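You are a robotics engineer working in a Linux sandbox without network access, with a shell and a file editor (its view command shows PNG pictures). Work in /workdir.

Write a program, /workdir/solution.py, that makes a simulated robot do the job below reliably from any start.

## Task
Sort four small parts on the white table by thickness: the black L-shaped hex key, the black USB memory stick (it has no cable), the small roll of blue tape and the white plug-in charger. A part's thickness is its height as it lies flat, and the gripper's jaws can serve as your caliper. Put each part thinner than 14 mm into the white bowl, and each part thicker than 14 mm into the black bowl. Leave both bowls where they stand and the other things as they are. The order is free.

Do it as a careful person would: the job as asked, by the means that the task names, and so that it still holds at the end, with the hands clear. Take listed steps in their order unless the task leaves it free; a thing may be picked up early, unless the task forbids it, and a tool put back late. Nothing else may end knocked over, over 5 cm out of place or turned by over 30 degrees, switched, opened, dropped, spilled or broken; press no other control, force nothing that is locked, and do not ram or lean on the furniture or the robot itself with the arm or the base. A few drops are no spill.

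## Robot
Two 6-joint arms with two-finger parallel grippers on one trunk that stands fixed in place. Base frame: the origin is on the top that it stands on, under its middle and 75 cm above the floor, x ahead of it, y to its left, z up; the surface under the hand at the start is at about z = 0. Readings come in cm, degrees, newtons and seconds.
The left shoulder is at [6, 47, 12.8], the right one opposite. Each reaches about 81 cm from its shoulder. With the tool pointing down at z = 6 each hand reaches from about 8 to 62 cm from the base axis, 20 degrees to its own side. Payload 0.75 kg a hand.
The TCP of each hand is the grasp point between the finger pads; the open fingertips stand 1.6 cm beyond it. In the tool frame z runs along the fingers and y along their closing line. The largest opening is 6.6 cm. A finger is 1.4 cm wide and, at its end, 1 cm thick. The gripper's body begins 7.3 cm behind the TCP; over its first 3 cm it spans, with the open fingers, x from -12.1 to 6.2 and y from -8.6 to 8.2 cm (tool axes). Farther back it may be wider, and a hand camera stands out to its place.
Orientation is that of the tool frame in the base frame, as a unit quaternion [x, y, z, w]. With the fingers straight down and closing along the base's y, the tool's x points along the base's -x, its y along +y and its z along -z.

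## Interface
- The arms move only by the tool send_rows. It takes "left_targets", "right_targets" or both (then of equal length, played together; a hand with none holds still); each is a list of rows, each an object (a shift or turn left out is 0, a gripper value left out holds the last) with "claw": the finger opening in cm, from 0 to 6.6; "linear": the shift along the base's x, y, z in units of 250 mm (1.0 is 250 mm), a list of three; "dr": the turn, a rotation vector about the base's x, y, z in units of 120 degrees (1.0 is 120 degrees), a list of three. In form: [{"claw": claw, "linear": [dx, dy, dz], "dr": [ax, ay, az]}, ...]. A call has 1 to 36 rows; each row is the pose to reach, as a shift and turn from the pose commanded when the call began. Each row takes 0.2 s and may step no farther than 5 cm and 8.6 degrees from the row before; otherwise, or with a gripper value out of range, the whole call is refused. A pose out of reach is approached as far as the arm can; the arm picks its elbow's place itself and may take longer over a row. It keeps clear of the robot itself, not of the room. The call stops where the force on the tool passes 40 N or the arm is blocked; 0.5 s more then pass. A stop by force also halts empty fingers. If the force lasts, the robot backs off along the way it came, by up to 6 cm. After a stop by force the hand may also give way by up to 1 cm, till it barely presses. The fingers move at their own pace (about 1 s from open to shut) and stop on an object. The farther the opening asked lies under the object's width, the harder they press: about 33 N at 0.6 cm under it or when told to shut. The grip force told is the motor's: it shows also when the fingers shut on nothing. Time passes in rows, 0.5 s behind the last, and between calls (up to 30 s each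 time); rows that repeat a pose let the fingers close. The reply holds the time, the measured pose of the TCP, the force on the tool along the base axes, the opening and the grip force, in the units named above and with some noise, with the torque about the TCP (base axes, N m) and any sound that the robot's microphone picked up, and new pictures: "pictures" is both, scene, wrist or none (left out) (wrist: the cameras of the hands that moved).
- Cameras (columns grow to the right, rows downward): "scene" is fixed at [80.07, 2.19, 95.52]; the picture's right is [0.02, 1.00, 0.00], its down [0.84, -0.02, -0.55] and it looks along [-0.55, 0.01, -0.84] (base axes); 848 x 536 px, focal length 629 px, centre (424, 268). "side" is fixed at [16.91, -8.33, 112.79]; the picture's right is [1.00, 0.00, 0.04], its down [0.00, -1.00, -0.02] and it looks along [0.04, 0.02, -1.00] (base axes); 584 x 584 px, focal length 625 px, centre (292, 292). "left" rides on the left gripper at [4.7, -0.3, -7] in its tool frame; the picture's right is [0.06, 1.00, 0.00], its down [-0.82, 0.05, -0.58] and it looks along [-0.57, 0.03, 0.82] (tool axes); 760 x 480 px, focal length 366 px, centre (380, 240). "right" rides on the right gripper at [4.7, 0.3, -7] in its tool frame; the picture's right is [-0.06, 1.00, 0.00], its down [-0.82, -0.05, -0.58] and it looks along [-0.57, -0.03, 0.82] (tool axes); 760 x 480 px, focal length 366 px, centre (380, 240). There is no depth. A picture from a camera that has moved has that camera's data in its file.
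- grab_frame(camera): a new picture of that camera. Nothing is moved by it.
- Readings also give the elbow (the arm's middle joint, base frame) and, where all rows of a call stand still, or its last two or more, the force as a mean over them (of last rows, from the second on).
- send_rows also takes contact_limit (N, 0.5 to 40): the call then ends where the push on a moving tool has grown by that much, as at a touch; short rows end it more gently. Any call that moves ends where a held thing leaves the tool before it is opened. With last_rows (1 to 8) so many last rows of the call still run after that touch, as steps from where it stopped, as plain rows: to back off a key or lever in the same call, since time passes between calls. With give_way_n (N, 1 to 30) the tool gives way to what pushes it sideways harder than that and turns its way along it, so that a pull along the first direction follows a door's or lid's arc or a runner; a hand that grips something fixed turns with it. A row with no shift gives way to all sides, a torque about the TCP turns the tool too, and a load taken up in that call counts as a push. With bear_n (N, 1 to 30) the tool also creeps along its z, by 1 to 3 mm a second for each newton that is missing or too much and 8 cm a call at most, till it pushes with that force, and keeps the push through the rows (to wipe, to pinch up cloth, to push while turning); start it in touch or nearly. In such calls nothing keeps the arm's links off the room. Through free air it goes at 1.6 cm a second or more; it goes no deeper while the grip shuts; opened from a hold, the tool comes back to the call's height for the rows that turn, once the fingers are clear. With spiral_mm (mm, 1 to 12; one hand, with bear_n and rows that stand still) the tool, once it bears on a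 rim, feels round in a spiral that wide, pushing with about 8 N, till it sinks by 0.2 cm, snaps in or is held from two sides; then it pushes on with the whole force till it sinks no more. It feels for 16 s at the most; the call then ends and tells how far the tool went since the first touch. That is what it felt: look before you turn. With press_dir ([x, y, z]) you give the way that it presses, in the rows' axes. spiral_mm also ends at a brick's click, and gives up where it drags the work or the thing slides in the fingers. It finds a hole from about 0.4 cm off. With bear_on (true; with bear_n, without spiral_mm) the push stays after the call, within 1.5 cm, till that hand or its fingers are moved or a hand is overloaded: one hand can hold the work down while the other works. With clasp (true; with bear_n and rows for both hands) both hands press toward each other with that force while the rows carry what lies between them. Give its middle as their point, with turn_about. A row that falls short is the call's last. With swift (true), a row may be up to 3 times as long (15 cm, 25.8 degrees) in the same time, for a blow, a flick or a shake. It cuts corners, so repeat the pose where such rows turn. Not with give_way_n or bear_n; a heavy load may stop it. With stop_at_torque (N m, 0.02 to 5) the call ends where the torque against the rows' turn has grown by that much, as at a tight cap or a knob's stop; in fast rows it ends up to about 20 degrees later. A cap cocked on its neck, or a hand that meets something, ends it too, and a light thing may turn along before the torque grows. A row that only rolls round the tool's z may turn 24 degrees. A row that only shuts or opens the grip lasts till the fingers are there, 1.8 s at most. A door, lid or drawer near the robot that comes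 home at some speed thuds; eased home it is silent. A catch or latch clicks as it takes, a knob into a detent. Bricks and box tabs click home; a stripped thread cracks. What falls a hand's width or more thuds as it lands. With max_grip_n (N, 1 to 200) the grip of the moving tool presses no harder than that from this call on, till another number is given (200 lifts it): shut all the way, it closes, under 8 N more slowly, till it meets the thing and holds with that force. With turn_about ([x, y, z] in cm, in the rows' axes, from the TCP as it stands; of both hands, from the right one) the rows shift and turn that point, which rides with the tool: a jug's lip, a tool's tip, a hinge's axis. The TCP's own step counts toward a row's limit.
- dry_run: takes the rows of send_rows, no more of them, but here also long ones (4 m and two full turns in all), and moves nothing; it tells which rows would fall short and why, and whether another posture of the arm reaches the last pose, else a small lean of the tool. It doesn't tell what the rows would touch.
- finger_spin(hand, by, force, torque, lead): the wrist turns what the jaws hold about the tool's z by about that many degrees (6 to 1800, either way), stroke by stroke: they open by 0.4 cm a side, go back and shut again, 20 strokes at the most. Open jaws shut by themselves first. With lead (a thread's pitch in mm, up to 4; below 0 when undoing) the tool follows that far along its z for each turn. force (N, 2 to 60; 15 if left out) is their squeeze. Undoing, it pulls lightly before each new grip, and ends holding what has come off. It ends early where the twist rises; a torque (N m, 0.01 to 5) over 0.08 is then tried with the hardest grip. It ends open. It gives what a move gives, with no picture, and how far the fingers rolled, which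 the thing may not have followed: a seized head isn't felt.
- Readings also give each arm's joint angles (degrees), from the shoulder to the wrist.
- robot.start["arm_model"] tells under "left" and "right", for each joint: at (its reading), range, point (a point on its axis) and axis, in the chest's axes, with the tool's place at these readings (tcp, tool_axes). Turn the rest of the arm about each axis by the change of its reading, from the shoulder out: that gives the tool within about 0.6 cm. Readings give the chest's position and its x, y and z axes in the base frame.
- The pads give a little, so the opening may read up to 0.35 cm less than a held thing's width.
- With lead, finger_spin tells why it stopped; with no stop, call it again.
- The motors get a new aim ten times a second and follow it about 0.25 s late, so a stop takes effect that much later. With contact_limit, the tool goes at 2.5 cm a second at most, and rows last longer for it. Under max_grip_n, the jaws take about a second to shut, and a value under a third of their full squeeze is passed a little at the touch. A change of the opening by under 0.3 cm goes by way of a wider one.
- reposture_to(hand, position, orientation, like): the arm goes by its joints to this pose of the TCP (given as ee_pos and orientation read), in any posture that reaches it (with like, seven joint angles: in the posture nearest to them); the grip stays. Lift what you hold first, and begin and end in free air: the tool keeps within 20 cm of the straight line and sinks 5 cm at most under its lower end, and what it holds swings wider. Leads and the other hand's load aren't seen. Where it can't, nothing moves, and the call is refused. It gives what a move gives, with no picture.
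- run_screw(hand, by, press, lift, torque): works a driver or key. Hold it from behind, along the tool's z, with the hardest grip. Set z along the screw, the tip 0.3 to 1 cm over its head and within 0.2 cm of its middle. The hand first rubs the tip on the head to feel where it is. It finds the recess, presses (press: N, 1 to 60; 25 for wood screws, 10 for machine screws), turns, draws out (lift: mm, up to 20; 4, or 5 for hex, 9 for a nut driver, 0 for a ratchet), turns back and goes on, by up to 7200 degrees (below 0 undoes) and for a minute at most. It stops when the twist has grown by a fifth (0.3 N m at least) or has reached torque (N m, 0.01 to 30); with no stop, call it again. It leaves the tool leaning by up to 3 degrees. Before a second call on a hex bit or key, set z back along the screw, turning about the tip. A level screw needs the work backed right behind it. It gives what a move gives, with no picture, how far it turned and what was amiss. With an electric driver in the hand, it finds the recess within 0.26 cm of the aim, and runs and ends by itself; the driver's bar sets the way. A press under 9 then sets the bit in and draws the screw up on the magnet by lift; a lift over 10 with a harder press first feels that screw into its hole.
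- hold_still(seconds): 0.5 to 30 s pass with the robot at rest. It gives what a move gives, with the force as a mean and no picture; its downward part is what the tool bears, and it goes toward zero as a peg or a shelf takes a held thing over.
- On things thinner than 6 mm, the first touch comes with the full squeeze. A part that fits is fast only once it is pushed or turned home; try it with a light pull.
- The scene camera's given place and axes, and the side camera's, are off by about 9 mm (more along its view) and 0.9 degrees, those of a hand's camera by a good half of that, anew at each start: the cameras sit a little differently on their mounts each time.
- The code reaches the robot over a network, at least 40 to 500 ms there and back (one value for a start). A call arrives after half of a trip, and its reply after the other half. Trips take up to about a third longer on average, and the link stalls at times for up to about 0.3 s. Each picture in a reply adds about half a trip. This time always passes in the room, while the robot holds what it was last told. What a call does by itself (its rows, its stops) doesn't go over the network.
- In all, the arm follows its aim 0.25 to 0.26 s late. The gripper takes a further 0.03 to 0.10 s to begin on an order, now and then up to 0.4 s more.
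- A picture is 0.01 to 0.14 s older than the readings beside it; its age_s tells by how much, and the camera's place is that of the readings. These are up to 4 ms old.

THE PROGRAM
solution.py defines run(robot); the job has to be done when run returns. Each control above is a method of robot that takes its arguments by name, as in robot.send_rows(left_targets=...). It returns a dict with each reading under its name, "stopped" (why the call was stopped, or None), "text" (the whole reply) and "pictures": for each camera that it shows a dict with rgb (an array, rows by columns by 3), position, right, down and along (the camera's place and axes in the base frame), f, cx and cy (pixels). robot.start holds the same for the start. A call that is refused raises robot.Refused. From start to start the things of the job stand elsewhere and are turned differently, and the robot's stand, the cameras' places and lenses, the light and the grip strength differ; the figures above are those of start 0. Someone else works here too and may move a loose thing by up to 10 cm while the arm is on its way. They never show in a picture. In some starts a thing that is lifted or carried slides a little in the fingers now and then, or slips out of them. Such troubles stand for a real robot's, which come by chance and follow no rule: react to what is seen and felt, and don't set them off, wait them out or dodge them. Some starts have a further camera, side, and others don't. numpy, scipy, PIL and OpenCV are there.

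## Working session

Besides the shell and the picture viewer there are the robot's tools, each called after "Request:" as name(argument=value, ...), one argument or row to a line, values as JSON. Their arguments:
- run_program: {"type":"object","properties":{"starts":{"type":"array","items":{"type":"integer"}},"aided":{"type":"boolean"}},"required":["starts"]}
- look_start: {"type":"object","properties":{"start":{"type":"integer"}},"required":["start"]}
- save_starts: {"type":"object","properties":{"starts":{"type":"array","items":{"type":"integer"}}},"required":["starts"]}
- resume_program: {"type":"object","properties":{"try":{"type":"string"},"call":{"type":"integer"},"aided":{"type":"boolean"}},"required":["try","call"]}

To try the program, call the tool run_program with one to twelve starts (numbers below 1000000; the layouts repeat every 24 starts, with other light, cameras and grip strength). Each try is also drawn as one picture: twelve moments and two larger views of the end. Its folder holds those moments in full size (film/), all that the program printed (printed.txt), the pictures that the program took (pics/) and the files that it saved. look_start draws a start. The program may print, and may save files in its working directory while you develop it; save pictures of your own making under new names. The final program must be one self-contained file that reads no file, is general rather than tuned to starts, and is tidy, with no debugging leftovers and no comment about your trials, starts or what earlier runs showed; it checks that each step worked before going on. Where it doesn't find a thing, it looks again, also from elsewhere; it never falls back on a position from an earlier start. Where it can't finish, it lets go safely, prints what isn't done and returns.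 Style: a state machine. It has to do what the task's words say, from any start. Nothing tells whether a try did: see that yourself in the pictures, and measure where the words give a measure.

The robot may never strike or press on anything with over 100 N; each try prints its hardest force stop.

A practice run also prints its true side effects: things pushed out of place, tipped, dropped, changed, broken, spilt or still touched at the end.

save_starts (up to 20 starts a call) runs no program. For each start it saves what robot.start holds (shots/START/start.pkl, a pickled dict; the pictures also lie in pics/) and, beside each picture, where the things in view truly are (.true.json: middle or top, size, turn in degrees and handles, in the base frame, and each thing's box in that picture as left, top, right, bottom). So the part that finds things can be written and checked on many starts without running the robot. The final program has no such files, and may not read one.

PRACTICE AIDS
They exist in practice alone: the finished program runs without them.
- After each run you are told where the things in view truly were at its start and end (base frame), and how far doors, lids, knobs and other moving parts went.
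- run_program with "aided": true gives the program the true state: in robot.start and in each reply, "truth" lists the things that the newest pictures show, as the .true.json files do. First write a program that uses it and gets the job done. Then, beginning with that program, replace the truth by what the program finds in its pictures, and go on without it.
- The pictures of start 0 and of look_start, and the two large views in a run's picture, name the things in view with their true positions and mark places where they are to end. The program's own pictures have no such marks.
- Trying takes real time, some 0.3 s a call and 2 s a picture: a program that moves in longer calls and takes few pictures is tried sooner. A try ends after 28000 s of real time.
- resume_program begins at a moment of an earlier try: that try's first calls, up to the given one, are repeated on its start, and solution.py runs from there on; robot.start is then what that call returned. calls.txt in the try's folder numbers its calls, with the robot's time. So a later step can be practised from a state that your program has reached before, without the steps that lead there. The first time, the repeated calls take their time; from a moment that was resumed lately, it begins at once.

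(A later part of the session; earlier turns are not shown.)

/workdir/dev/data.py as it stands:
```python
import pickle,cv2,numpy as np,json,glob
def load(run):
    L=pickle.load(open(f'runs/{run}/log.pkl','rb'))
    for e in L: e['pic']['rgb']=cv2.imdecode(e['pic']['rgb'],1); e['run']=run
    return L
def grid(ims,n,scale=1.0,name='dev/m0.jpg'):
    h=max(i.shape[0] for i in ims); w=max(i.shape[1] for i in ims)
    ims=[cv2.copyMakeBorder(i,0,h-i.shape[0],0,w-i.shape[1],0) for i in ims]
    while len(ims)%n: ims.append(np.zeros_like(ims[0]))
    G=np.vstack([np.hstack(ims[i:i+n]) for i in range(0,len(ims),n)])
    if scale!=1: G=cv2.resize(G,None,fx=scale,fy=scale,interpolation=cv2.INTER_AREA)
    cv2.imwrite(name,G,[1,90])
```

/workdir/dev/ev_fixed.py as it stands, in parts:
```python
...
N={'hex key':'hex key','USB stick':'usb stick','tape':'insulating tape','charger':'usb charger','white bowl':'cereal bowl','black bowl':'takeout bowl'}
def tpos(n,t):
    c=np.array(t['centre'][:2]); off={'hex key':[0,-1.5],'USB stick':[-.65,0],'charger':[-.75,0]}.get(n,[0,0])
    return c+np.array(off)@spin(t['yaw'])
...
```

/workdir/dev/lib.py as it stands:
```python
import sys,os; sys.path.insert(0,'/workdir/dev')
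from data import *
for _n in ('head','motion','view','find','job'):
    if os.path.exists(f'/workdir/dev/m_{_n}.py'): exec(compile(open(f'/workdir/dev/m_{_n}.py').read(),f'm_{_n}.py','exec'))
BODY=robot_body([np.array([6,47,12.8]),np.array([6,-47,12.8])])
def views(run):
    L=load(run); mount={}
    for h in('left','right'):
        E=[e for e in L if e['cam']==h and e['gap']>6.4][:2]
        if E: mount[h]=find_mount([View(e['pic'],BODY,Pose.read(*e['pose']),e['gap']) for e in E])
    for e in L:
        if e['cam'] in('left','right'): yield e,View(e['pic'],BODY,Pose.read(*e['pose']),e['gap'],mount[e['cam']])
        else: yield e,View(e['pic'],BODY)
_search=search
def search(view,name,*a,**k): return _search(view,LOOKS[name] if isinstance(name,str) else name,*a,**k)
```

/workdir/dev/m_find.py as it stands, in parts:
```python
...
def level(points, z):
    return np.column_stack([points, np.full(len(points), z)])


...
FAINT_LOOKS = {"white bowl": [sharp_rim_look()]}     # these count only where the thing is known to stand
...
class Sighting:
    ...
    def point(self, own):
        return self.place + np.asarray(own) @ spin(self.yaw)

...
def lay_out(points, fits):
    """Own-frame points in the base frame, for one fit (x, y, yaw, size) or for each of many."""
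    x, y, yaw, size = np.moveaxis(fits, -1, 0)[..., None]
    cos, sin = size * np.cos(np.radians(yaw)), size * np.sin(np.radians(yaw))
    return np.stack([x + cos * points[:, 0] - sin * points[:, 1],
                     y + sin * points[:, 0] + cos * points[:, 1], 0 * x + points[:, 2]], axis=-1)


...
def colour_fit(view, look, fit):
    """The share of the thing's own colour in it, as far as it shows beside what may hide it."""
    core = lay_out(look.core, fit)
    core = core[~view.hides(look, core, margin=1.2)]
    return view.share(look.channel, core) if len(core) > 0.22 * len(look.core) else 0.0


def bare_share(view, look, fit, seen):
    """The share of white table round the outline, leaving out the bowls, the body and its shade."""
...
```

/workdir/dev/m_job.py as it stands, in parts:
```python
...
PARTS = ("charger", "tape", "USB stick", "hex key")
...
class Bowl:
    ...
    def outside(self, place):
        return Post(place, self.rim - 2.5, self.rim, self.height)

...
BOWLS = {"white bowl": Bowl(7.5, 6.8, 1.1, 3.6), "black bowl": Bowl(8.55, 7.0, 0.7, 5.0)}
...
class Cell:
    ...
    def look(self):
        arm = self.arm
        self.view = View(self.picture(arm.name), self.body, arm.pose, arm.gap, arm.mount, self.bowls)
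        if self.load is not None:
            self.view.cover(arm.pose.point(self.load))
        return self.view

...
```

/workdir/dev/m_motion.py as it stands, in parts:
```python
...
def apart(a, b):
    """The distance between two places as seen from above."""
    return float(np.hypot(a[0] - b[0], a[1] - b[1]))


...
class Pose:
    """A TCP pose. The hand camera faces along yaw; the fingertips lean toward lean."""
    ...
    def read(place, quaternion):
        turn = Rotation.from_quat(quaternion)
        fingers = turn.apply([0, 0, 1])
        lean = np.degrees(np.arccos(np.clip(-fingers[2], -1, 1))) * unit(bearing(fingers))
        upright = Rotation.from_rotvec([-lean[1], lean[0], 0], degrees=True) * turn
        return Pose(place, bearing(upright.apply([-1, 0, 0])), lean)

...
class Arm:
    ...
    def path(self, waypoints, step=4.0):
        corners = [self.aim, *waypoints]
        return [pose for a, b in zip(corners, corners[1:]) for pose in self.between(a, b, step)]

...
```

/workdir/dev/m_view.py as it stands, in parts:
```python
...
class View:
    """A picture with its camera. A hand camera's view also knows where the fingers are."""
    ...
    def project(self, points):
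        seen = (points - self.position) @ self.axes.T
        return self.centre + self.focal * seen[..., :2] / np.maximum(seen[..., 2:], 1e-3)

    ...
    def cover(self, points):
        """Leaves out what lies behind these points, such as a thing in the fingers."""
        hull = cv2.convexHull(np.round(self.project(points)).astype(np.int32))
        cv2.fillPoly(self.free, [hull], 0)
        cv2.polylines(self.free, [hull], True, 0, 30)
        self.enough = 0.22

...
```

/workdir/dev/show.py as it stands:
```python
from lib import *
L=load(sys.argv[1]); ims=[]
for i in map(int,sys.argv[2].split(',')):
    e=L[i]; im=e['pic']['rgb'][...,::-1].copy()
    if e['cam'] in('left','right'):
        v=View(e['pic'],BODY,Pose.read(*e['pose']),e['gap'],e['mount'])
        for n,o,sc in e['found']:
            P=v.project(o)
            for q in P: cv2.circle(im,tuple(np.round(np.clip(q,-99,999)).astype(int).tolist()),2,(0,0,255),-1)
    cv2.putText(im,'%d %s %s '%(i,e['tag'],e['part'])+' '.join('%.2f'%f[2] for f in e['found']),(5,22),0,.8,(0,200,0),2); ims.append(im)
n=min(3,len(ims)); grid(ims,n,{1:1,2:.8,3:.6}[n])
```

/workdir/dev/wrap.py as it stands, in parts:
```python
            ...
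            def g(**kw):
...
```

```bash
cd /workdir; grep -v '^      #' runs/031_start128/trace.txt | cut -c1-150 | head -150;  grep -v '^      #' runs/031_start120/trace.txt | sed -n '/CARRY tape/,/CONFIRM tape/p'
```

```text
SURVEY None #0 t0
    p3 fixed tape: [L0 1.00 s1.00 e[1.0, -0.0]]
    p3 fixed tape: [L0 1.00 s1.00 e[-0.3, -0.0]]
    p3 fixed hex key: [L0 1.00 s1.00 e[0.7, 0.2]] [L0 0.71 s1.00 e[-11.5, 73.1]]
    p3 fixed hex key: [L0 1.00 s1.00 e[-0.1, -0.1]] [L1 0.54 s1.00 e[-5.3, -3.6]]
    p3 fixed white bowl: [L0 0.95 s1.00 e[0.4, -0.2]] [L1 0.57 s1.00 e[4.3, 1.0]]
    p3 fixed white bowl: [L0 0.97 s1.00 e[0.1, -0.0]] [L1 0.77 s1.00 e[0.3, -0.2]]
    p3 fixed black bowl: [L0 0.99 s1.00 e[0.9, -0.3]] [L0 0.78 s1.00 e[1.2, 0.5]]
    p3 fixed black bowl: [L0 1.00 s1.00 e[-0.3, 0.3]] [L0 0.71 s1.00 e[-32.8, -50.8]]
    p3 fixed USB stick: [L0 0.98 s1.00 e[1.3, 0.2]] [L0 0.13 s1.00 e[16.2, 17.5]]
    p3 fixed USB stick: [L0 1.00 s1.00 e[-0.3, -0.0]] [L0 0.76 s1.00 e[-1.5, -0.3]]
    p3 fixed charger: [L0 0.96 s1.00 e[1.1, -0.2]] [L0 0.73 s1.00 e[-21.4, 30.8]]
    p3 fixed charger: [L0 1.00 s1.00 e[-0.4, 0.3]] [L0 0.57 s0.90 e[-26.0, -13.1]]
    p4 wrist white bowl: [L1 0.92 s0.75 e[-0.4, 0.6]] [L1 0.53 s0.50 e[5.3, -7.6]]
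    p5 wrist black bowl: [L0 1.00 s0.79 e[0.8, -0.0]] [L0 0.24 s0.81 e[-0.2, -4.4]]
CHOOSE None #14 t27
FIND charger #14 t27
    p6 wrist charger: [L0 1.00 s1.00 e[0.7, -0.3]] [L0 0.40 s1.00 e[15.3, -9.0]]
    p6 wrist black bowl: [L0 0.33 s0.25 e[-1.8, 1.1]] [L0 0.32 s0.25 e[-1.8, 1.1]]
APPROACH charger #17 t29
    p7 track white: [1.00 s1.00 d[-0.3, -0.0]]
    p8 track white: [1.00 s1.00 d[-0.3, -0.1]]
    grasp left pt[0.0, 0.0] roll-6 tilt(0, 0) gap5.8 cost0.1
FEEL_TOP charger #22 t34
    p9 track white: [1.00 s1.00 d[-0.1, 0.2]]
STRADDLE charger #38 t52
SEIZE charger #53 t67
CARRY charger #55 t70
    p10 wrist black bowl: [L0 1.00 s0.48 e[0.8, -0.1]]
RELEASE charger #59 t74
CONFIRM charger #65 t83
    p11 wrist black bowl: [L0 1.00 s0.73 e[0.6, -0.0]] [L0 0.44 s0.56 e[0.5, 2.2]]
    p11 inbowl white 14.8
CHOOSE charger #68 t84
FIND tape #68 t84
    p12 wrist tape: [L0 1.00 s1.00 e[0.6, -0.8]]
    p12 wrist white bowl: [L1 0.00 s0.31 e[-8.0, 5.6]]
APPROACH tape #71 t87
    p13 track blue: [1.00 s1.00 d[-0.3, 0.0]]
    p14 track blue: [1.00 s0.82 d[-0.2, 0.0]]
    grasp left pt[1.8, 1.5] roll31 tilt(0, 0) gap3.6 cost0.3
FEEL_TOP tape #76 t92
    p15 track blue: [1.00 s0.77 d[-0.1, 0.2]]
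STRADDLE tape #92 t110
SEIZE tape #107 t125
CARRY tape #109 t128
    p16 wrist black bowl: [L0 1.00 s0.40 e[0.8, 0.1]] [L0 0.87 s0.38 e[0.0, -0.9]]
RELEASE tape #113 t132
CONFIRM tape #119 t141
    p17 wrist black bowl: [L0 1.00 s0.77 e[0.7, -0.1]] [L0 0.39 s0.58 e[1.5, 2.3]]
    p17 inbowl blue 27.0
CHOOSE tape #122 t142
FIND USB stick #122 t142
    p18 wrist USB stick: [L0 1.00 s1.00 e[-0.9, 1.1]] [L0 0.50 s1.00 e[-2.2, 0.8]]
    p18 wrist white bowl: [L1 0.42 s0.15 e[-7.9, -1.4]] [L1 0.42 s0.15 e[-7.9, -1.4]]
APPROACH USB stick #126 t151
    p19 track dark: [1.00 s1.00 d[0.0, -0.8]]
    p20 track dark: [1.00 s1.00 d[0.3, 0.0]]
    grasp right pt[0.0, 0.0] roll-69 tilt(0, 0) gap4.1 cost0.6
FEEL_TOP USB stick #131 t157
    p21 track dark: [0.98 s1.00 d[-0.1, -0.4]]
STRADDLE USB stick #147 t174
SEIZE USB stick #159 t186
CARRY USB stick #161 t189
    p22 wrist white bowl: [L1 0.84 s0.46 e[-1.0, 1.0]] [L1 0.92 s0.29 e[-3.8, -0.9]]
    p22 wrist white bowl: [L0 0.82 s0.55 e[-0.1, 0.8]]
RELEASE USB stick #165 t194
CONFIRM USB stick #171 t202
    p23 wrist white bowl: [L1 0.94 s0.69 e[-0.5, 0.9]] [L0 0.57 s0.52 e[-0.9, 15.7]]
    p23 inbowl dark 6.7
CHOOSE USB stick #174 t204
FIND hex key #174 t204
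    p24 wrist hex key: [L0 0.66 s1.00 e[0.0, 1.2]] [L1 0.22 s1.00 e[0.3, 1.2]]
    p25 wrist hex key: [L0 0.58 s1.00 e[-0.0, 1.2]] [L0 0.35 s0.58 e[-9.5, -0.3]]
    p26 wrist hex key: [L1 0.51 s0.48 e[26.4, -8.7]] [L0 0.36 s1.00 e[0.1, 1.9]]
    p28 fixed hex key: [L0 1.00 s1.00 e[0.7, 0.2]] [L1 0.83 s1.00 e[-12.2, -6.2]]
    p28 fixed hex key: [L0 1.00 s1.00 e[-0.1, -0.1]] [L1 0.55 s1.00 e[-5.3, -3.6]]
    p29 wrist hex key: [L0 0.35 s1.00 e[-0.2, 1.3]]
    p30 wrist hex key: [L0 0.99 s1.00 e[-0.0, 1.2]] [L1 0.54 s1.00 e[-5.4, -2.0]]
    p31 wrist hex key: [L0 0.79 s1.00 e[-0.1, 1.2]] [L1 0.37 s0.82 e[-5.5, -2.0]]
    p32 wrist hex key: [L0 0.99 s1.00 e[0.2, 1.2]] [L1 0.54 s1.00 e[-5.2, -1.9]]
    p33 wrist hex key: [L1 0.14 s0.82 e[-5.4, -2.0]]
    p34 wrist hex key: [L0 0.14 s0.73 e[1.5, 82.8]] [L1 0.10 s1.00 e[-1.0, 85.1]]
    p35 wrist hex key: [L0 0.72 s1.00 e[-0.0, 1.2]] [L1 0.24 s1.00 e[-0.3, -3.3]]
    p36 wrist hex key: [L0 0.59 s1.00 e[-0.1, 1.2]] [L0 0.34 s0.58 e[-9.6, -0.3]]
    p37 wrist hex key: 
    p38 wrist hex key: 
    p39 wrist hex key: [L1 0.12 s0.42 e[11.7, 16.6]]
    p40 wrist hex key: 
    p41 wrist hex key: [L1 0.39 s0.19 e[4.3, 37.0]] [L1 0.01 s0.16 e[5.5, 36.7]]
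    p42 wrist hex key: [L1 0.15 s0.61 e[20.5, 16.8]] [L1 0.13 s0.55 e[19.5, 15.8]]
    p43 wrist hex key: [L0 0.40 s0.39 e[6.6, 43.0]] [L1 0.08 s0.30 e[6.7, 44.7]]
    p44 wrist hex key: 
    p45 wrist hex key: [L1 0.22 s0.84 e[6.6, 47.0]] [L0 0.20 s0.46 e[10.6, 47.3]]
    p46 wrist hex key: [L0 0.70 s0.43 e[17.1, 32.2]] [L1 0.59 s0.57 e[17.4, 32.7]]
    p47 wrist hex key: 
    p48 wrist hex key: [L1 0.66 s0.30 e[19.4, 43.4]] [L0 0.32 s1.00 e[10.2, 53.7]]
    p49 wrist hex key: [L1 0.75 s0.42 e[19.2, 34.5]] [L1 0.46 s0.19 e[16.8, 35.2]]
    p50 wrist hex key: [L1 0.07 s0.84 e[19.5, 51.3]] [L0 0.07 s0.51 e[12.9, 60.9]]
    p51 wrist hex key: [L0 0.99 s1.00 e[-0.6, 1.9]] [L1 0.53 s1.00 e[-5.8, -1.4]]
    p52 wrist hex key: [L0 1.00 s1.00 e[-0.1, 1.2]] [L1 0.78 s0.79 e[-5.5, -2.0]]
    p52 wrist white bowl: [L1 1.00 s1.00 e[2.3, 2.2]] [L0 0.75 s1.00 e[2.0, 1.9]]
APPROACH hex key #267 t331
    p53 track dark: [0.96 s1.00 d[-0.4, -0.7]]
    p54 track dark: [1.00 s1.00 d[0.2, -0.2]]
    grasp right pt[1, 0] roll-51 tilt(0, 0) gap2.8 cost0.9
STRADDLE hex key #272 t338
SEIZE hex key #286 t352
CARRY hex key #288 t355
    p55 wrist white bowl: [L1 0.82 s0.19 e[0.3, 1.5]] [L1 0.82 s0.19 e[0.3, 1.5]]
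    p55 wrist white bowl: 
RELEASE hex key #292 t359
CONFIRM hex key #298 t367
    p56 wrist white bowl: [L1 1.00 s0.67 e[-0.5, 1.0]] [L1 0.58 s0.50 e[-0.7, 16.9]]
    p56 inbowl dark 14.2
CHOOSE hex key #301 t368
INSPECT hex key #301 t368
    p58 fixed USB stick: [L0 0.93 s0.44 e[-9.6, 18.6]] [L0 0.84 s0.44 e[-11.6, 22.9]]
    p58 fixed USB stick: [L1 0.96 s1.00 e[-30.7, -21.5]] [L1 0.88 s1.00 e[-35.4, -21.5]]
    p59 wrist USB stick: [L0 0.77 s1.00 e[-29.1, -21.7]] [L0 0.68 s1.00 e[-31.6, -20.5]]
    p60 wrist USB stick: [L1 0.54 s1.00 e[-28.6, -21.2]] [L0 0.48 s1.00 e[-39.1, -21.3]]
    p60 fixed charger: [L0 0.73 s1.00 e[-40.1, 28.8]] [L1 0.83 s0.45 e[2.7, -21.0]]
    p60 fixed charger: [L2 0.70 s1.00 e[-23.8, -61.0]] [L1 0.69 s1.00 e[-23.5, -61.5]]
    p60 fixed hex key: [L1 0.83 s1.00 e[-23.9, -25.8]] [L0 0.80 s1.00 e[-24.2, -25.5]]
    p60 fixed hex key: [L1 0.72 s0.51 e[-2.3, 20.4]] [L0 0.62 s0.52 e[-2.8, 23.7]]
    p60 fixed tape: 
    p60 fixed tape: 
FINISH hex key #311 t382
CARRY tape #112 t126
    p16 wrist black bowl: 
    p17 wrist black bowl: [L0 1.00 s0.29 e[0.0, 1.5]]
    p18 wrist black bowl: [L0 1.00 s0.25 e[0.3, 0.3]]
RELEASE tape #122 t139
CONFIRM tape #128 t148
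```

```bash
cd /workdir; OMP_NUM_THREADS=1 python3 dev/show.py 031_start128 24,25,29,31,55,59; cat > /tmp/t12.py <<'E'
import sys; sys.path.insert(0,'dev')
from lib import *
L=load('031_start128')
for i in (24,25,29,31,30):
    e=L[i]; P=Pose.read(*e['pose']); v=View(e['pic'],BODY,P,e['gap'],e['mount'])
    f=search(v,'hex key',np.array([25.8,-33.5]),(6,6))[0]; fit=np.r_[f.place,f.yaw,1]
    px=v.project(lay_out(f.look.core,fit)).round().astype(int); rgb=e['pic']['rgb'][px[:,1],px[:,0]]
    print(i,'%.2f'%f.score,'colour %.2f'%colour_fit(v,f.look,fit),'bare %.2f'%bare_share(v,f.look,fit,np.ones(len(f.look.upper),bool)),np.percentile(rgb,[10,50,90],axis=0).round().tolist())
    px=v.project(lay_out(f.look.upper-level(f.look.inward,0),fit)).round().astype(int); rgb=e['pic']['rgb'][px[:,1].clip(0,479),px[:,0]]; print('    ring',np.percentile(rgb,[10,50,90],axis=0).round().tolist())
E
OMP_NUM_THREADS=1 python3 /tmp/t12.py
```

```text
24 0.64 colour 0.50 bare 1.00 [[118.0, 106.0, 103.0], [152.0, 141.0, 136.0], [168.0, 157.0, 147.0]]
    ring [[254.0, 254.0, 254.0], [255.0, 255.0, 255.0], [255.0, 255.0, 255.0]]
25 0.54 colour 0.51 bare 1.00 [[116.0, 106.0, 102.0], [154.0, 143.0, 137.0], [168.0, 157.0, 149.0]]
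    ring [[254.0, 254.0, 254.0], [255.0, 255.0, 255.0], [255.0, 255.0, 255.0]]
29 0.12 colour 0.12 bare 0.98 [[152.0, 140.0, 136.0], [173.0, 162.0, 152.0], [255.0, 255.0, 255.0]]
    ring [[254.0, 254.0, 254.0], [255.0, 255.0, 255.0], [255.0, 255.0, 255.0]]
31 0.74 colour 0.59 bare 1.00 [[127.0, 115.0, 113.0], [152.0, 141.0, 134.0], [164.0, 152.0, 142.0]]
    ring [[254.0, 254.0, 254.0], [255.0, 255.0, 255.0], [255.0, 255.0, 255.0]]
30 1.00 colour 0.92 bare 1.00 [[95.0, 89.0, 81.0], [119.0, 109.0, 102.0], [133.0, 123.0, 115.0]]
    ring [[254.0, 254.0, 254.0], [255.0, 255.0, 255.0], [255.0, 255.0, 255.0]]
```

View /workdir/dev/m0.jpg

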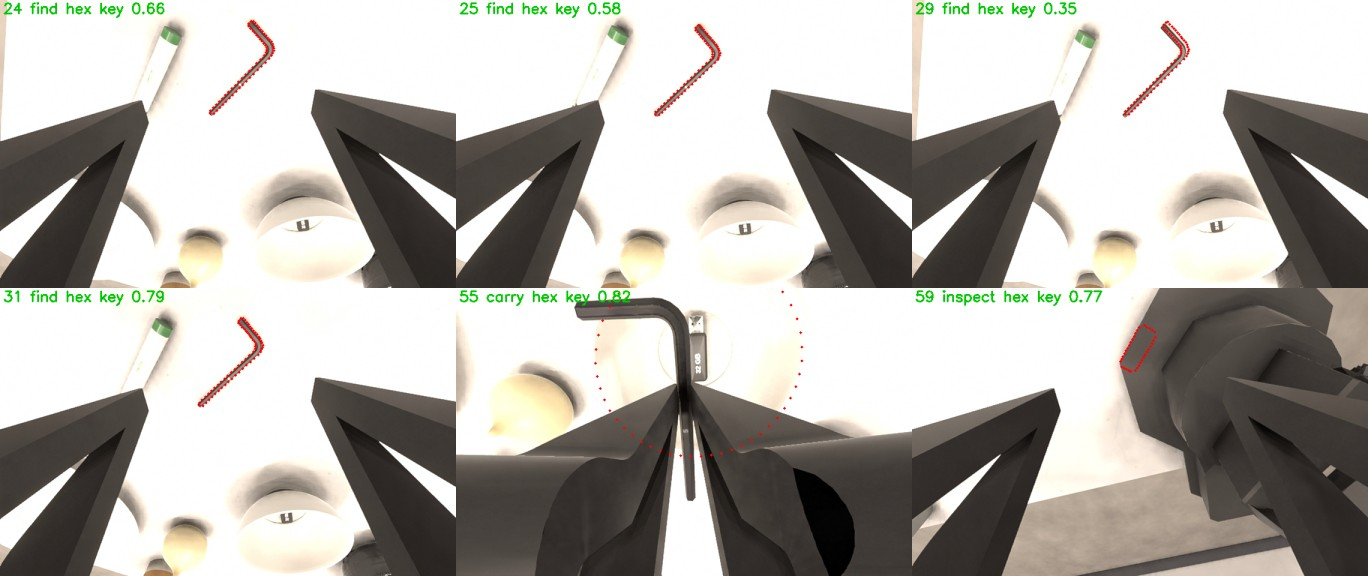

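```bash
cd /workdir; cat > /tmp/t13.py <<'E'
import sys; sys.path.insert(0,'dev')
from lib import *
R={}
for s in range(40):
    st=pickle.load(open(f'shots/{s}/start.pkl','rb'))
    for c in('left','right','scene','side'):
        im=st['pictures'][c]['rgb'].astype(float); g=im.mean(2)
        R.setdefault(c,[]).append((np.percentile(g,80),(im.min(2)>=250).mean(),s))
for run in sorted(glob.glob('runs/02[34]_*')+glob.glob('runs/031_*')):
    for c in('left','right','scene','side'):
        f=f'{run}/pics/000_{c}.png'
        L=pickle.load(open(run+'/log.pkl','rb')) if c=='left' else L
        E=[e for e in L if e['cam']==c]
        if not E: continue
        v=[]
        for e in E[:8]:
            im=cv2.imdecode(e['pic']['rgb'],1).astype(float); g=im.mean(2); v.append((np.percentile(g,80),(im.min(2)>=250).mean()))
        R[c].append((*np.median(v,axis=0),int(run.split('start')[1])))
for c,v in R.items():
    v=np.array(v); print(c,len(v),np.percentile(v[:,0],[0,5,25,50,75,90,100]).round(),[(int(x[2]),round(x[1],2)) for x in v if x[1]>.05])
E
OMP_NUM_THREADS=1 python3 /tmp/t13.py; ls dev; cat dev/ev_bare.py | head -40
```

```text
left 76 [185. 203. 217. 225. 238. 246. 255.] [(5, np.float64(0.38)), (7, np.float64(0.06)), (18, np.float64(0.1)), (28, np.float64(0.06)), (34, np.float64(0.06)), (103, np.float64(0.12)), (108, np.float64(0.18))]
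right 76 [182. 192. 211. 222. 231. 244. 255.] [(3, np.float64(0.09)), (16, np.float64(0.1)), (29, np.float64(0.1)), (30, np.float64(0.15)), (33, np.float64(0.18)), (34, np.float64(0.18)), (102, np.float64(0.11)), (108, np.float64(0.32)), (113, np.float64(0.07)), (128, np.float64(0.41)), (136, np.float64(0.16))]
scene 76 [180. 204. 219. 229. 237. 244. 255.] [(14, np.float64(0.39)), (17, np.float64(0.28)), (29, np.float64(0.19)), (37, np.float64(0.13)), (102, np.float64(0.1)), (97, np.float64(0.06)), (134, np.float64(0.05))]
side 76 [189. 206. 221. 230. 237. 242. 255.] [(10, np.float64(0.27)), (33, np.float64(0.07)), (103, np.float64(0.11)), (108, np.float64(0.08)), (109, np.float64(0.54)), (133, np.float64(0.28))]
an_dry.py
an_dry2.py
an_dry3.py
an_dry4.py
base.py
build.sh
ch.py
collect.py
data.py
dbg_edge.py
ed.py
ev_bare.py
ev_bare2.py
ev_bb.py
ev_bowl.py
ev_fixed.py
ev_loaded.py
ev_t.py
ev_white.py
ev_wrist.py
exp1.py
fp.py
geo.py
inb.py
lib.py
m0.jpg
m1.jpg
m2.jpg
m3.jpg
m_find.py
m_head.py
m_job.py
m_motion.py
m_view.py
mont.py
mont2.py
moves.py
mv.py
old_find3.py
old_find4.py
old_job1.py
old_job2.py
old_job3.py
old_job4.py
old_view3.py
old_view4.py
ov.py
res.py
sat.py
show.py
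slide.py
sub.py
tab.py
tab2.py
tips.py
tips2.py
wb.py
wrap.py
x_drag.py
x_drop.py
x_dry.py
x_dry2.py
x_dry3.py
x_lift.py
x_rim.py
x_tight.py
from lib import *
import lib
from ev_fixed import N,tpos
import multiprocessing as mp
cv2.setNumThreads(1)
def one(run):
    out=[]
    try: L=load(run)
    except Exception as ex: return out
    for k,e in enumerate(L):
        if 'tag' not in e or 'mount' not in e or k<2: continue
        wrist=e['cam'] in('left','right')
        if wrist:
            P=Pose.read(*e['pose']); v=View(e['pic'],BODY,P,e['gap'],e['mount'])
            if e['load'] is not None: continue
            centre,reach=P.place[:2],np.full(2,max(12,min(25,P.place[2])))
        else:
            if k>4 and k%3: continue
            v=View(e['pic'],BODY); centre,reach=TABLE
        rgb=cv2.GaussianBlur(np.asarray(e['pic']['rgb'],np.float32),(0,0),0.8); grey=rgb.mean(2)
        lo,hi=np.percentile(grey[v.free>0],[70,90]); tab=np.median(rgb[(grey>=lo)&(grey<=hi)&(v.free>0)],axis=0)
        n=rgb/np.maximum(tab,1); low,high=n.min(2),n.max(2)
        for name in('hex key','USB stick','charger'):
            if wrist and name!=e['part'] and (k+len(name))%4: continue
            t=e['truth'].get(N[name]); tp=tpos(name,t) if t and 'yaw' in t else None
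            for li,look in enumerate(LOOKS[name]+TUMBLED_LOOKS.get(name,[])):
                old=lib.bare_share; lib.bare_share=lambda *a:1.0
                S=lib._search(v,[look],centre,reach); lib.bare_share=old
                for s in S:
                    if s.score<.55: continue
                    fit=np.r_[s.place,s.yaw,1]; rings=[]
                    for edge in(look.upper,look.lower):
                        ring=lay_out(edge-level(look.inward,0),fit); px=v.project(ring)
                        rings.append((sample(low,px),sample(high,px),v.sees(px),~hidden(v.position,ring,v.body,margin=1.8)))
                    core=sample(high,v.project(lay_out(look.core,fit)))
                    out.append(dict(run=run,i=k,wrist=wrist,name=name,li=li,score=s.score,seen=s.seen,place=s.place,yaw=s.yaw,err=apart(s.place,tp) if tp is not None else 99,
                        dyaw=wrap(s.yaw-t['yaw']) if tp is not None else 0,z=t['centre'][2] if t else -1,rings=rings,core=core,h=v.position[2],
                        bowls=[np.array(e['truth'][b]['centre'][:2]) for b in('cereal bowl','takeout bowl') if b in e['truth']]))
    return out
if __name__=='__main__':
```

```bash
cd /workdir; cat > /tmp/t14.py <<'E'
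import sys; sys.path.insert(0,'dev')
from lib import *
from ev_fixed import N,tpos
S=[]
for run in sorted(glob.glob('runs/02[34]_*'))[::2]+sorted(glob.glob('runs/031_*')):
    L=pickle.load(open(run+'/log.pkl','rb')); c=Counter()
    for e in L:
        if e['cam'] not in('left','right') or e['i']<4: continue
        if e['tag'] in('find','approach'): name=e['part']
        elif e['tag'] in('carry','confirm'): name='black bowl' if e['part'] in('tape','charger') else 'white bowl'
        else: continue
        c[name,e['tag']]+=1
        if c[name,e['tag']]>(2 if e['tag']!='find' or '128' in run else 1): continue
        e['run']=run[5:]; e['name']=name; e['tp']=tpos(name,e['truth'][N[name]]); e['bowls']={b:np.array(e['truth'][N[b]]['centre'][:2]) for b in BOWLS}; e['truth']=None
        if apart(e['tp'],e['pose'][0])<9: S.append(e)
pickle.dump(S[::2],open('/tmp/gain0.pkl','wb')); pickle.dump(S[1::2],open('/tmp/gain1.pkl','wb')); print(len(S))
E
export OMP_NUM_THREADS=1; python3 /tmp/t14.py
cat > dev/ev_gain.py <<'E'
from lib import *
import multiprocessing as mp
cv2.setNumThreads(1)
G=eval(sys.argv[1]); KINDS=sys.argv[2].split(',') if len(sys.argv)>2 else None
def half(k):
    R=[]
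    for e in pickle.load(open('/tmp/gain%d.pkl'%k,'rb')):
        if KINDS and e['name'] not in KINDS: continue
        rgb=cv2.imdecode(e['pic']['rgb'],1).astype(np.float32); P=Pose.read(*e['pose']); r=[]
        v=View(dict(e['pic'],rgb=rgb),BODY,P,e['gap'],e['mount']); g=rgb.mean(2); lvl=np.percentile(g[v.free>0],80)
        for gain in G:
            im=rgb if gain==0 or lvl>252 else np.clip(rgb*gain*255/lvl,0,255)
            v=View(dict(e['pic'],rgb=im),BODY,P,e['gap'],e['mount'],[BOWLS[b].outside(p) for b,p in e['bowls'].items()])
            if e['load'] is not None: v.cover(P.point(e['load']))
            f=search(v,e['name'],e['tp'],(3,3) if e['name'] in PARTS else (6,6),3)
            if e['load'] is not None: f+=search(v,FAINT_LOOKS.get(e['name'],[]),e['tp'],(3,3),3)
            f.sort(key=lambda x:-x.merit)
            r.append((f[0].score,*f[0].place,f[0].yaw) if f else (0,99,99,0))
        R.append((e['name'],e['tag'],e['run'],e['i'],np.array(r)))
    return R
if __name__=='__main__':
    R=sum(mp.Pool(2).map(half,(0,1)),[]); pickle.dump(R,open('/tmp/gain.out','wb'))
    for key in sorted({x[:2] for x in R}):
        A=np.array([x[4] for x in R if x[:2]==key]); out=[]
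        for j in range(len(G)):
            e=np.hypot(*(A[:,j,1:3]-A[:,0,1:3]).T); th=.74 if 'bowl' in key[0] else .8
            out.append('%s ok%d off%d'%(np.percentile(A[:,j,0],[10,50]).round(2),(A[:,j,0]>th).sum(),((e>(1.5 if 'bowl' in key[0] else .5))&(A[:,j,0]>.62)).sum()))
        print(key,len(A),' | '.join(out))
E
time python3 dev/ev_gain.py '(0,1.1,1.2,1.3)'
```

```text
476
('USB stick', 'approach') 47 [0.99 1.  ] ok47 off0 | [0.95 1.  ] ok46 off0 | [0.89 1.  ] ok43 off0 | [0.7  0.99] ok35 off0
('USB stick', 'find') 24 [1. 1.] ok24 off0 | [0.99 1.  ] ok23 off0 | [0.97 1.  ] ok22 off0 | [0.64 1.  ] ok20 off0
('black bowl', 'carry') 48 [1. 1.] ok48 off0 | [1. 1.] ok47 off0 | [1. 1.] ok47 off0 | [1. 1.] ok47 off0
('black bowl', 'confirm') 48 [1. 1.] ok48 off0 | [1. 1.] ok48 off0 | [1. 1.] ok48 off0 | [1. 1.] ok48 off0
('charger', 'approach') 47 [0.84 1.  ] ok44 off0 | [0.74 0.92] ok36 off0 | [0.65 0.75] ok21 off1 | [0.49 0.66] ok11 off1
('charger', 'find') 24 [0.96 1.  ] ok24 off0 | [0.71 0.98] ok20 off0 | [0.61 0.83] ok14 off1 | [0.52 0.69] ok7 off1
('hex key', 'approach') 46 [0.99 1.  ] ok46 off0 | [0.99 1.  ] ok46 off1 | [0.97 1.  ] ok46 off1 | [0.93 1.  ] ok45 off1
('hex key', 'find') 25 [0.94 1.  ] ok23 off0 | [0.92 1.  ] ok23 off0 | [0.66 0.99] ok20 off0 | [0.47 0.81] ok13 off0
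('tape', 'approach') 48 [1. 1.] ok48 off0 | [1. 1.] ok48 off0 | [1. 1.] ok48 off0 | [1. 1.] ok48 off0
('tape', 'find') 24 [1. 1.] ok24 off0 | [1. 1.] ok24 off0 | [1. 1.] ok24 off0 | [1. 1.] ok24 off0
('white bowl', 'carry') 47 [0.95 1.  ] ok47 off0 | [0.78 0.97] ok43 off5 | [0.47 0.75] ok24 off3 | [0.   0.39] ok6 off1
('white bowl', 'confirm') 48 [0.91 0.97] ok48 off0 | [0.6 0.9] ok42 off0 | [0.63 0.84] ok38 off0 | [0.28 0.57] ok13 off0
real	2m33.366s
user	4m40.483s
sys	0m5.344s
```

```bash
cd /workdir; cat > /tmp/t15.py <<'E'
import sys; sys.path.insert(0,'dev')
from lib import *
R=[]
for s in range(40):
    st=pickle.load(open(f'shots/{s}/start.pkl','rb'))
    for c in('left','right'):
        im=st['pictures'][c]['rgb'].astype(float); g=im.mean(2)
        R.append((s,c,np.percentile(g,80),(im.min(2)>=250).mean(),np.percentile(g[300:,:],20),np.percentile(g,60),np.percentile(g,45)))
for run in sorted(glob.glob('runs/02[34]_*')+glob.glob('runs/031_*')):
    for c in('left','right'):
        f=glob.glob(f'{run}/pics/*_{c}.png')
        L=pickle.load(open(run+'/log.pkl','rb')) if c=='left' else L
        e=[e for e in L if e['cam']==c][0]
        im=cv2.imdecode(e['pic']['rgb'],1).astype(float); g=im.mean(2)
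        R.append((int(run.split('start')[1]),c,np.percentile(g,80),(im.min(2)>=250).mean(),np.percentile(g[300:,:],20),np.percentile(g,60),np.percentile(g,45)))
for r in sorted(R,key=lambda r:-r[3])[:14]: print(r[0],r[1],np.round(r[2:],2).tolist())
A=np.array([r[2:] for r in R if r[3]<.02]); print(np.percentile(A[:,2]/A[:,0],[5,25,50,75,95]), np.percentile(A[:,3]/A[:,0],[5,25,50,75,95]),np.percentile(A[:,4]/A[:,0],[5,25,50,75,95]))
L=load('031_start128'); print([(e['i'],round((e['pic']['rgb'].min(2)>=250).mean(),2),np.percentile(e['pic']['rgb'][300:].mean(2),20).round()) for e in L if e['cam']=='right'][:30])
E
OMP_NUM_THREADS=1 python3 /tmp/t15.py | sed 's/np.float64//g'
```

```text
103 left [255.0, 0.41, 43.0, 253.0, 177.33]
5 left [255.0, 0.38, 41.67, 247.67, 167.0]
116 left [254.0, 0.27, 39.67, 240.67, 168.67]
108 right [254.0, 0.25, 36.0, 173.67, 157.67]
108 left [251.33, 0.23, 39.33, 240.33, 162.33]
128 right [253.0, 0.19, 39.67, 171.33, 162.67]
34 right [250.33, 0.18, 37.0, 214.33, 152.0]
33 right [250.0, 0.18, 37.0, 178.67, 160.33]
30 right [250.33, 0.15, 38.0, 235.67, 170.67]
18 left [252.0, 0.1, 37.67, 239.67, 157.33]
16 right [233.33, 0.1, 35.0, 195.0, 159.0]
29 right [246.0, 0.1, 39.0, 200.0, 158.0]
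100 right [238.0, 0.09, 34.0, 157.67, 143.33]
3 right [245.67, 0.09, 36.67, 216.0, 153.67]
[0.12303065 0.133921   0.14092534 0.14915261 0.15862307] [0.64900614 0.73527275 0.88275683 0.93609515 0.9570376 ] [0.58811882 0.6072001  0.63177717 0.65107293 0.68478191]
[(1, (0.19), (40.0)), (4, (0.46), (49.0)), (18, (0.54), (52.0)), (19, (0.54), (45.0)), (20, (0.37), (45.0)), (21, (0.43), (47.0)), (22, (0.22), (41.0)), (23, (0.38), (49.0)), (24, (0.56), (50.0)), (25, (0.58), (52.0)), (26, (0.49), (50.0)), (29, (0.58), (53.0)), (30, (0.52), (48.0)), (31, (0.54), (49.0)), (32, (0.53), (48.0)), (33, (0.59), (54.0)), (35, (0.54), (50.0)), (36, (0.57), (51.0)), (37, (0.54), (51.0)), (38, (0.5), (51.0)), (39, (0.55), (52.0)), (40, (0.48), (49.0)), (41, (0.42), (52.0)), (42, (0.46), (57.0)), (43, (0.25), (43.0)), (44, (0.41), (53.0)), (45, (0.41), (51.0)), (47, (0.44), (52.0)), (51, (0.37), (45.0)), (52, (0.08), (43.0))]
```

```bash
cd /workdir; for r in 023_start103 024_start116 024_start108 024_start112; do grep -v '^      #' runs/$r/trace.txt | sed -n '/^FIND charger/,/^STRADDLE charger/p' | cut -c1-110|grep -v bowl; done; cat > /tmp/t16.py <<'E'
import sys; sys.path.insert(0,'dev')
from lib import *
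ims=[]
for run,idx in (('023_start103',(6,7,9)),('024_start108',(6,7,8))):
    L=load(run)
    for i in idx: ims.append(L[i]['pic']['rgb'][...,::-1].copy())
L=load('031_start130')
for i in (6,7,8):
    rgb=L[i]['pic']['rgb'].astype(float); lvl=np.percentile(rgb.mean(2),85); ims.append(np.uint8(np.clip(rgb*1.2*255/lvl,0,255))[...,::-1].copy())
grid(ims,3,.55)
E
OMP_NUM_THREADS=1 python3 /tmp/t16.py
```

```text
FIND charger #14 t28
    p6 wrist charger: [L0 1.00 s1.00 e[-0.1, 1.3]] [L0 0.35 s0.98 e[13.3, 11.8]]
APPROACH charger #17 t31
    p7 track white: [0.99 s1.00 d[0.1, -0.3]]
    p8 track white: [0.08 s1.00 d[0.1, -0.1]]
    p8 wrist charger: [L0 1.00 s0.38 e[1.1, -1.1]] [L0 0.42 s0.76 e[2.4, -12.8]]
  SETBACK the charger is no longer in sight
RECOVER charger #22 t37
CHOOSE charger #24 t40
FIND charger #24 t40
    p9 wrist charger: [L0 1.00 s0.43 e[-0.1, 0.7]] [L0 0.45 s1.00 e[17.0, -21.0]]
    p10 wrist charger: [L0 0.99 s1.00 e[0.1, 1.4]] [L0 0.34 s1.00 e[0.5, -10.8]]
APPROACH charger #30 t46
    p11 track white: [1.00 s1.00 d[0.1, -0.3]]
    p12 track white: [0.96 s1.00 d[-0.0, -0.3]]
    grasp left pt[0.0, 0.0] roll62 tilt(0, 0) gap5.8 cost0.5
FEEL_TOP charger #35 t52
    p13 track white: [0.96 s1.00 d[-0.3, 0.4]]
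STRADDLE charger #53 t72
FIND charger #14 t25
    p6 wrist charger: [L0 0.96 s1.00 e[-0.0, 0.7]] [L0 0.35 s0.88 e[-15.3, -3.8]]
APPROACH charger #17 t28
    p7 track white: [0.98 s1.00 d[0.2, -0.3]]
    p8 track white: [0.90 s1.00 d[-0.0, 0.0]]
    p8 wrist charger: [L0 0.90 s1.00 e[0.1, 0.4]] [L0 0.46 s0.64 e[-4.3, -1.4]]
    grasp left pt[0.0, 0.0] roll65 tilt(0, 0) gap5.8 cost0.5
FEEL_TOP charger #22 t34
    p9 track white: [0.90 s1.00 d[-0.0, 0.2]]
    p9 wrist charger: [L0 0.87 s1.00 e[0.1, 0.4]] [L0 0.46 s0.64 e[-4.3, -1.3]]
STRADDLE charger #37 t51
FIND charger #14 t28
    p6 wrist charger: [L0 1.00 s1.00 e[-0.9, -1.1]] [L0 0.37 s1.00 e[2.2, -5.7]]
APPROACH charger #17 t32
    p7 track white: [1.00 s1.00 d[0.1, 0.3]]
    p8 track white: [0.89 s1.00 d[0.2, 0.2]]
    p8 wrist charger: [L0 0.90 s1.00 e[-0.7, -0.6]] [L0 0.48 s0.98 e[10.0, 9.8]]
    grasp left pt[0.0, 0.0] roll82 tilt(0, 0) gap5.8 cost0.7
FEEL_TOP charger #22 t41
    p9 track white: [0.95 s1.00 d[-0.2, 0.5]]
STRADDLE charger #37 t62
FIND charger #14 t30
    p6 wrist charger: [L0 1.00 s1.00 e[0.4, 0.7]] [L0 0.33 s1.00 e[-0.3, 4.9]]
APPROACH charger #17 t35
    p7 track white: [1.00 s1.00 d[0.2, 0.0]]
    p8 track white: [1.00 s1.00 d[-0.1, 0.0]]
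    grasp left pt[0.0, 0.0] roll83 tilt(0, 0) gap5.8 cost0.7
FEEL_TOP charger #22 t44
    p9 track white: [1.00 s1.00 d[-0.0, 0.2]]
STRADDLE charger #39 t68
```

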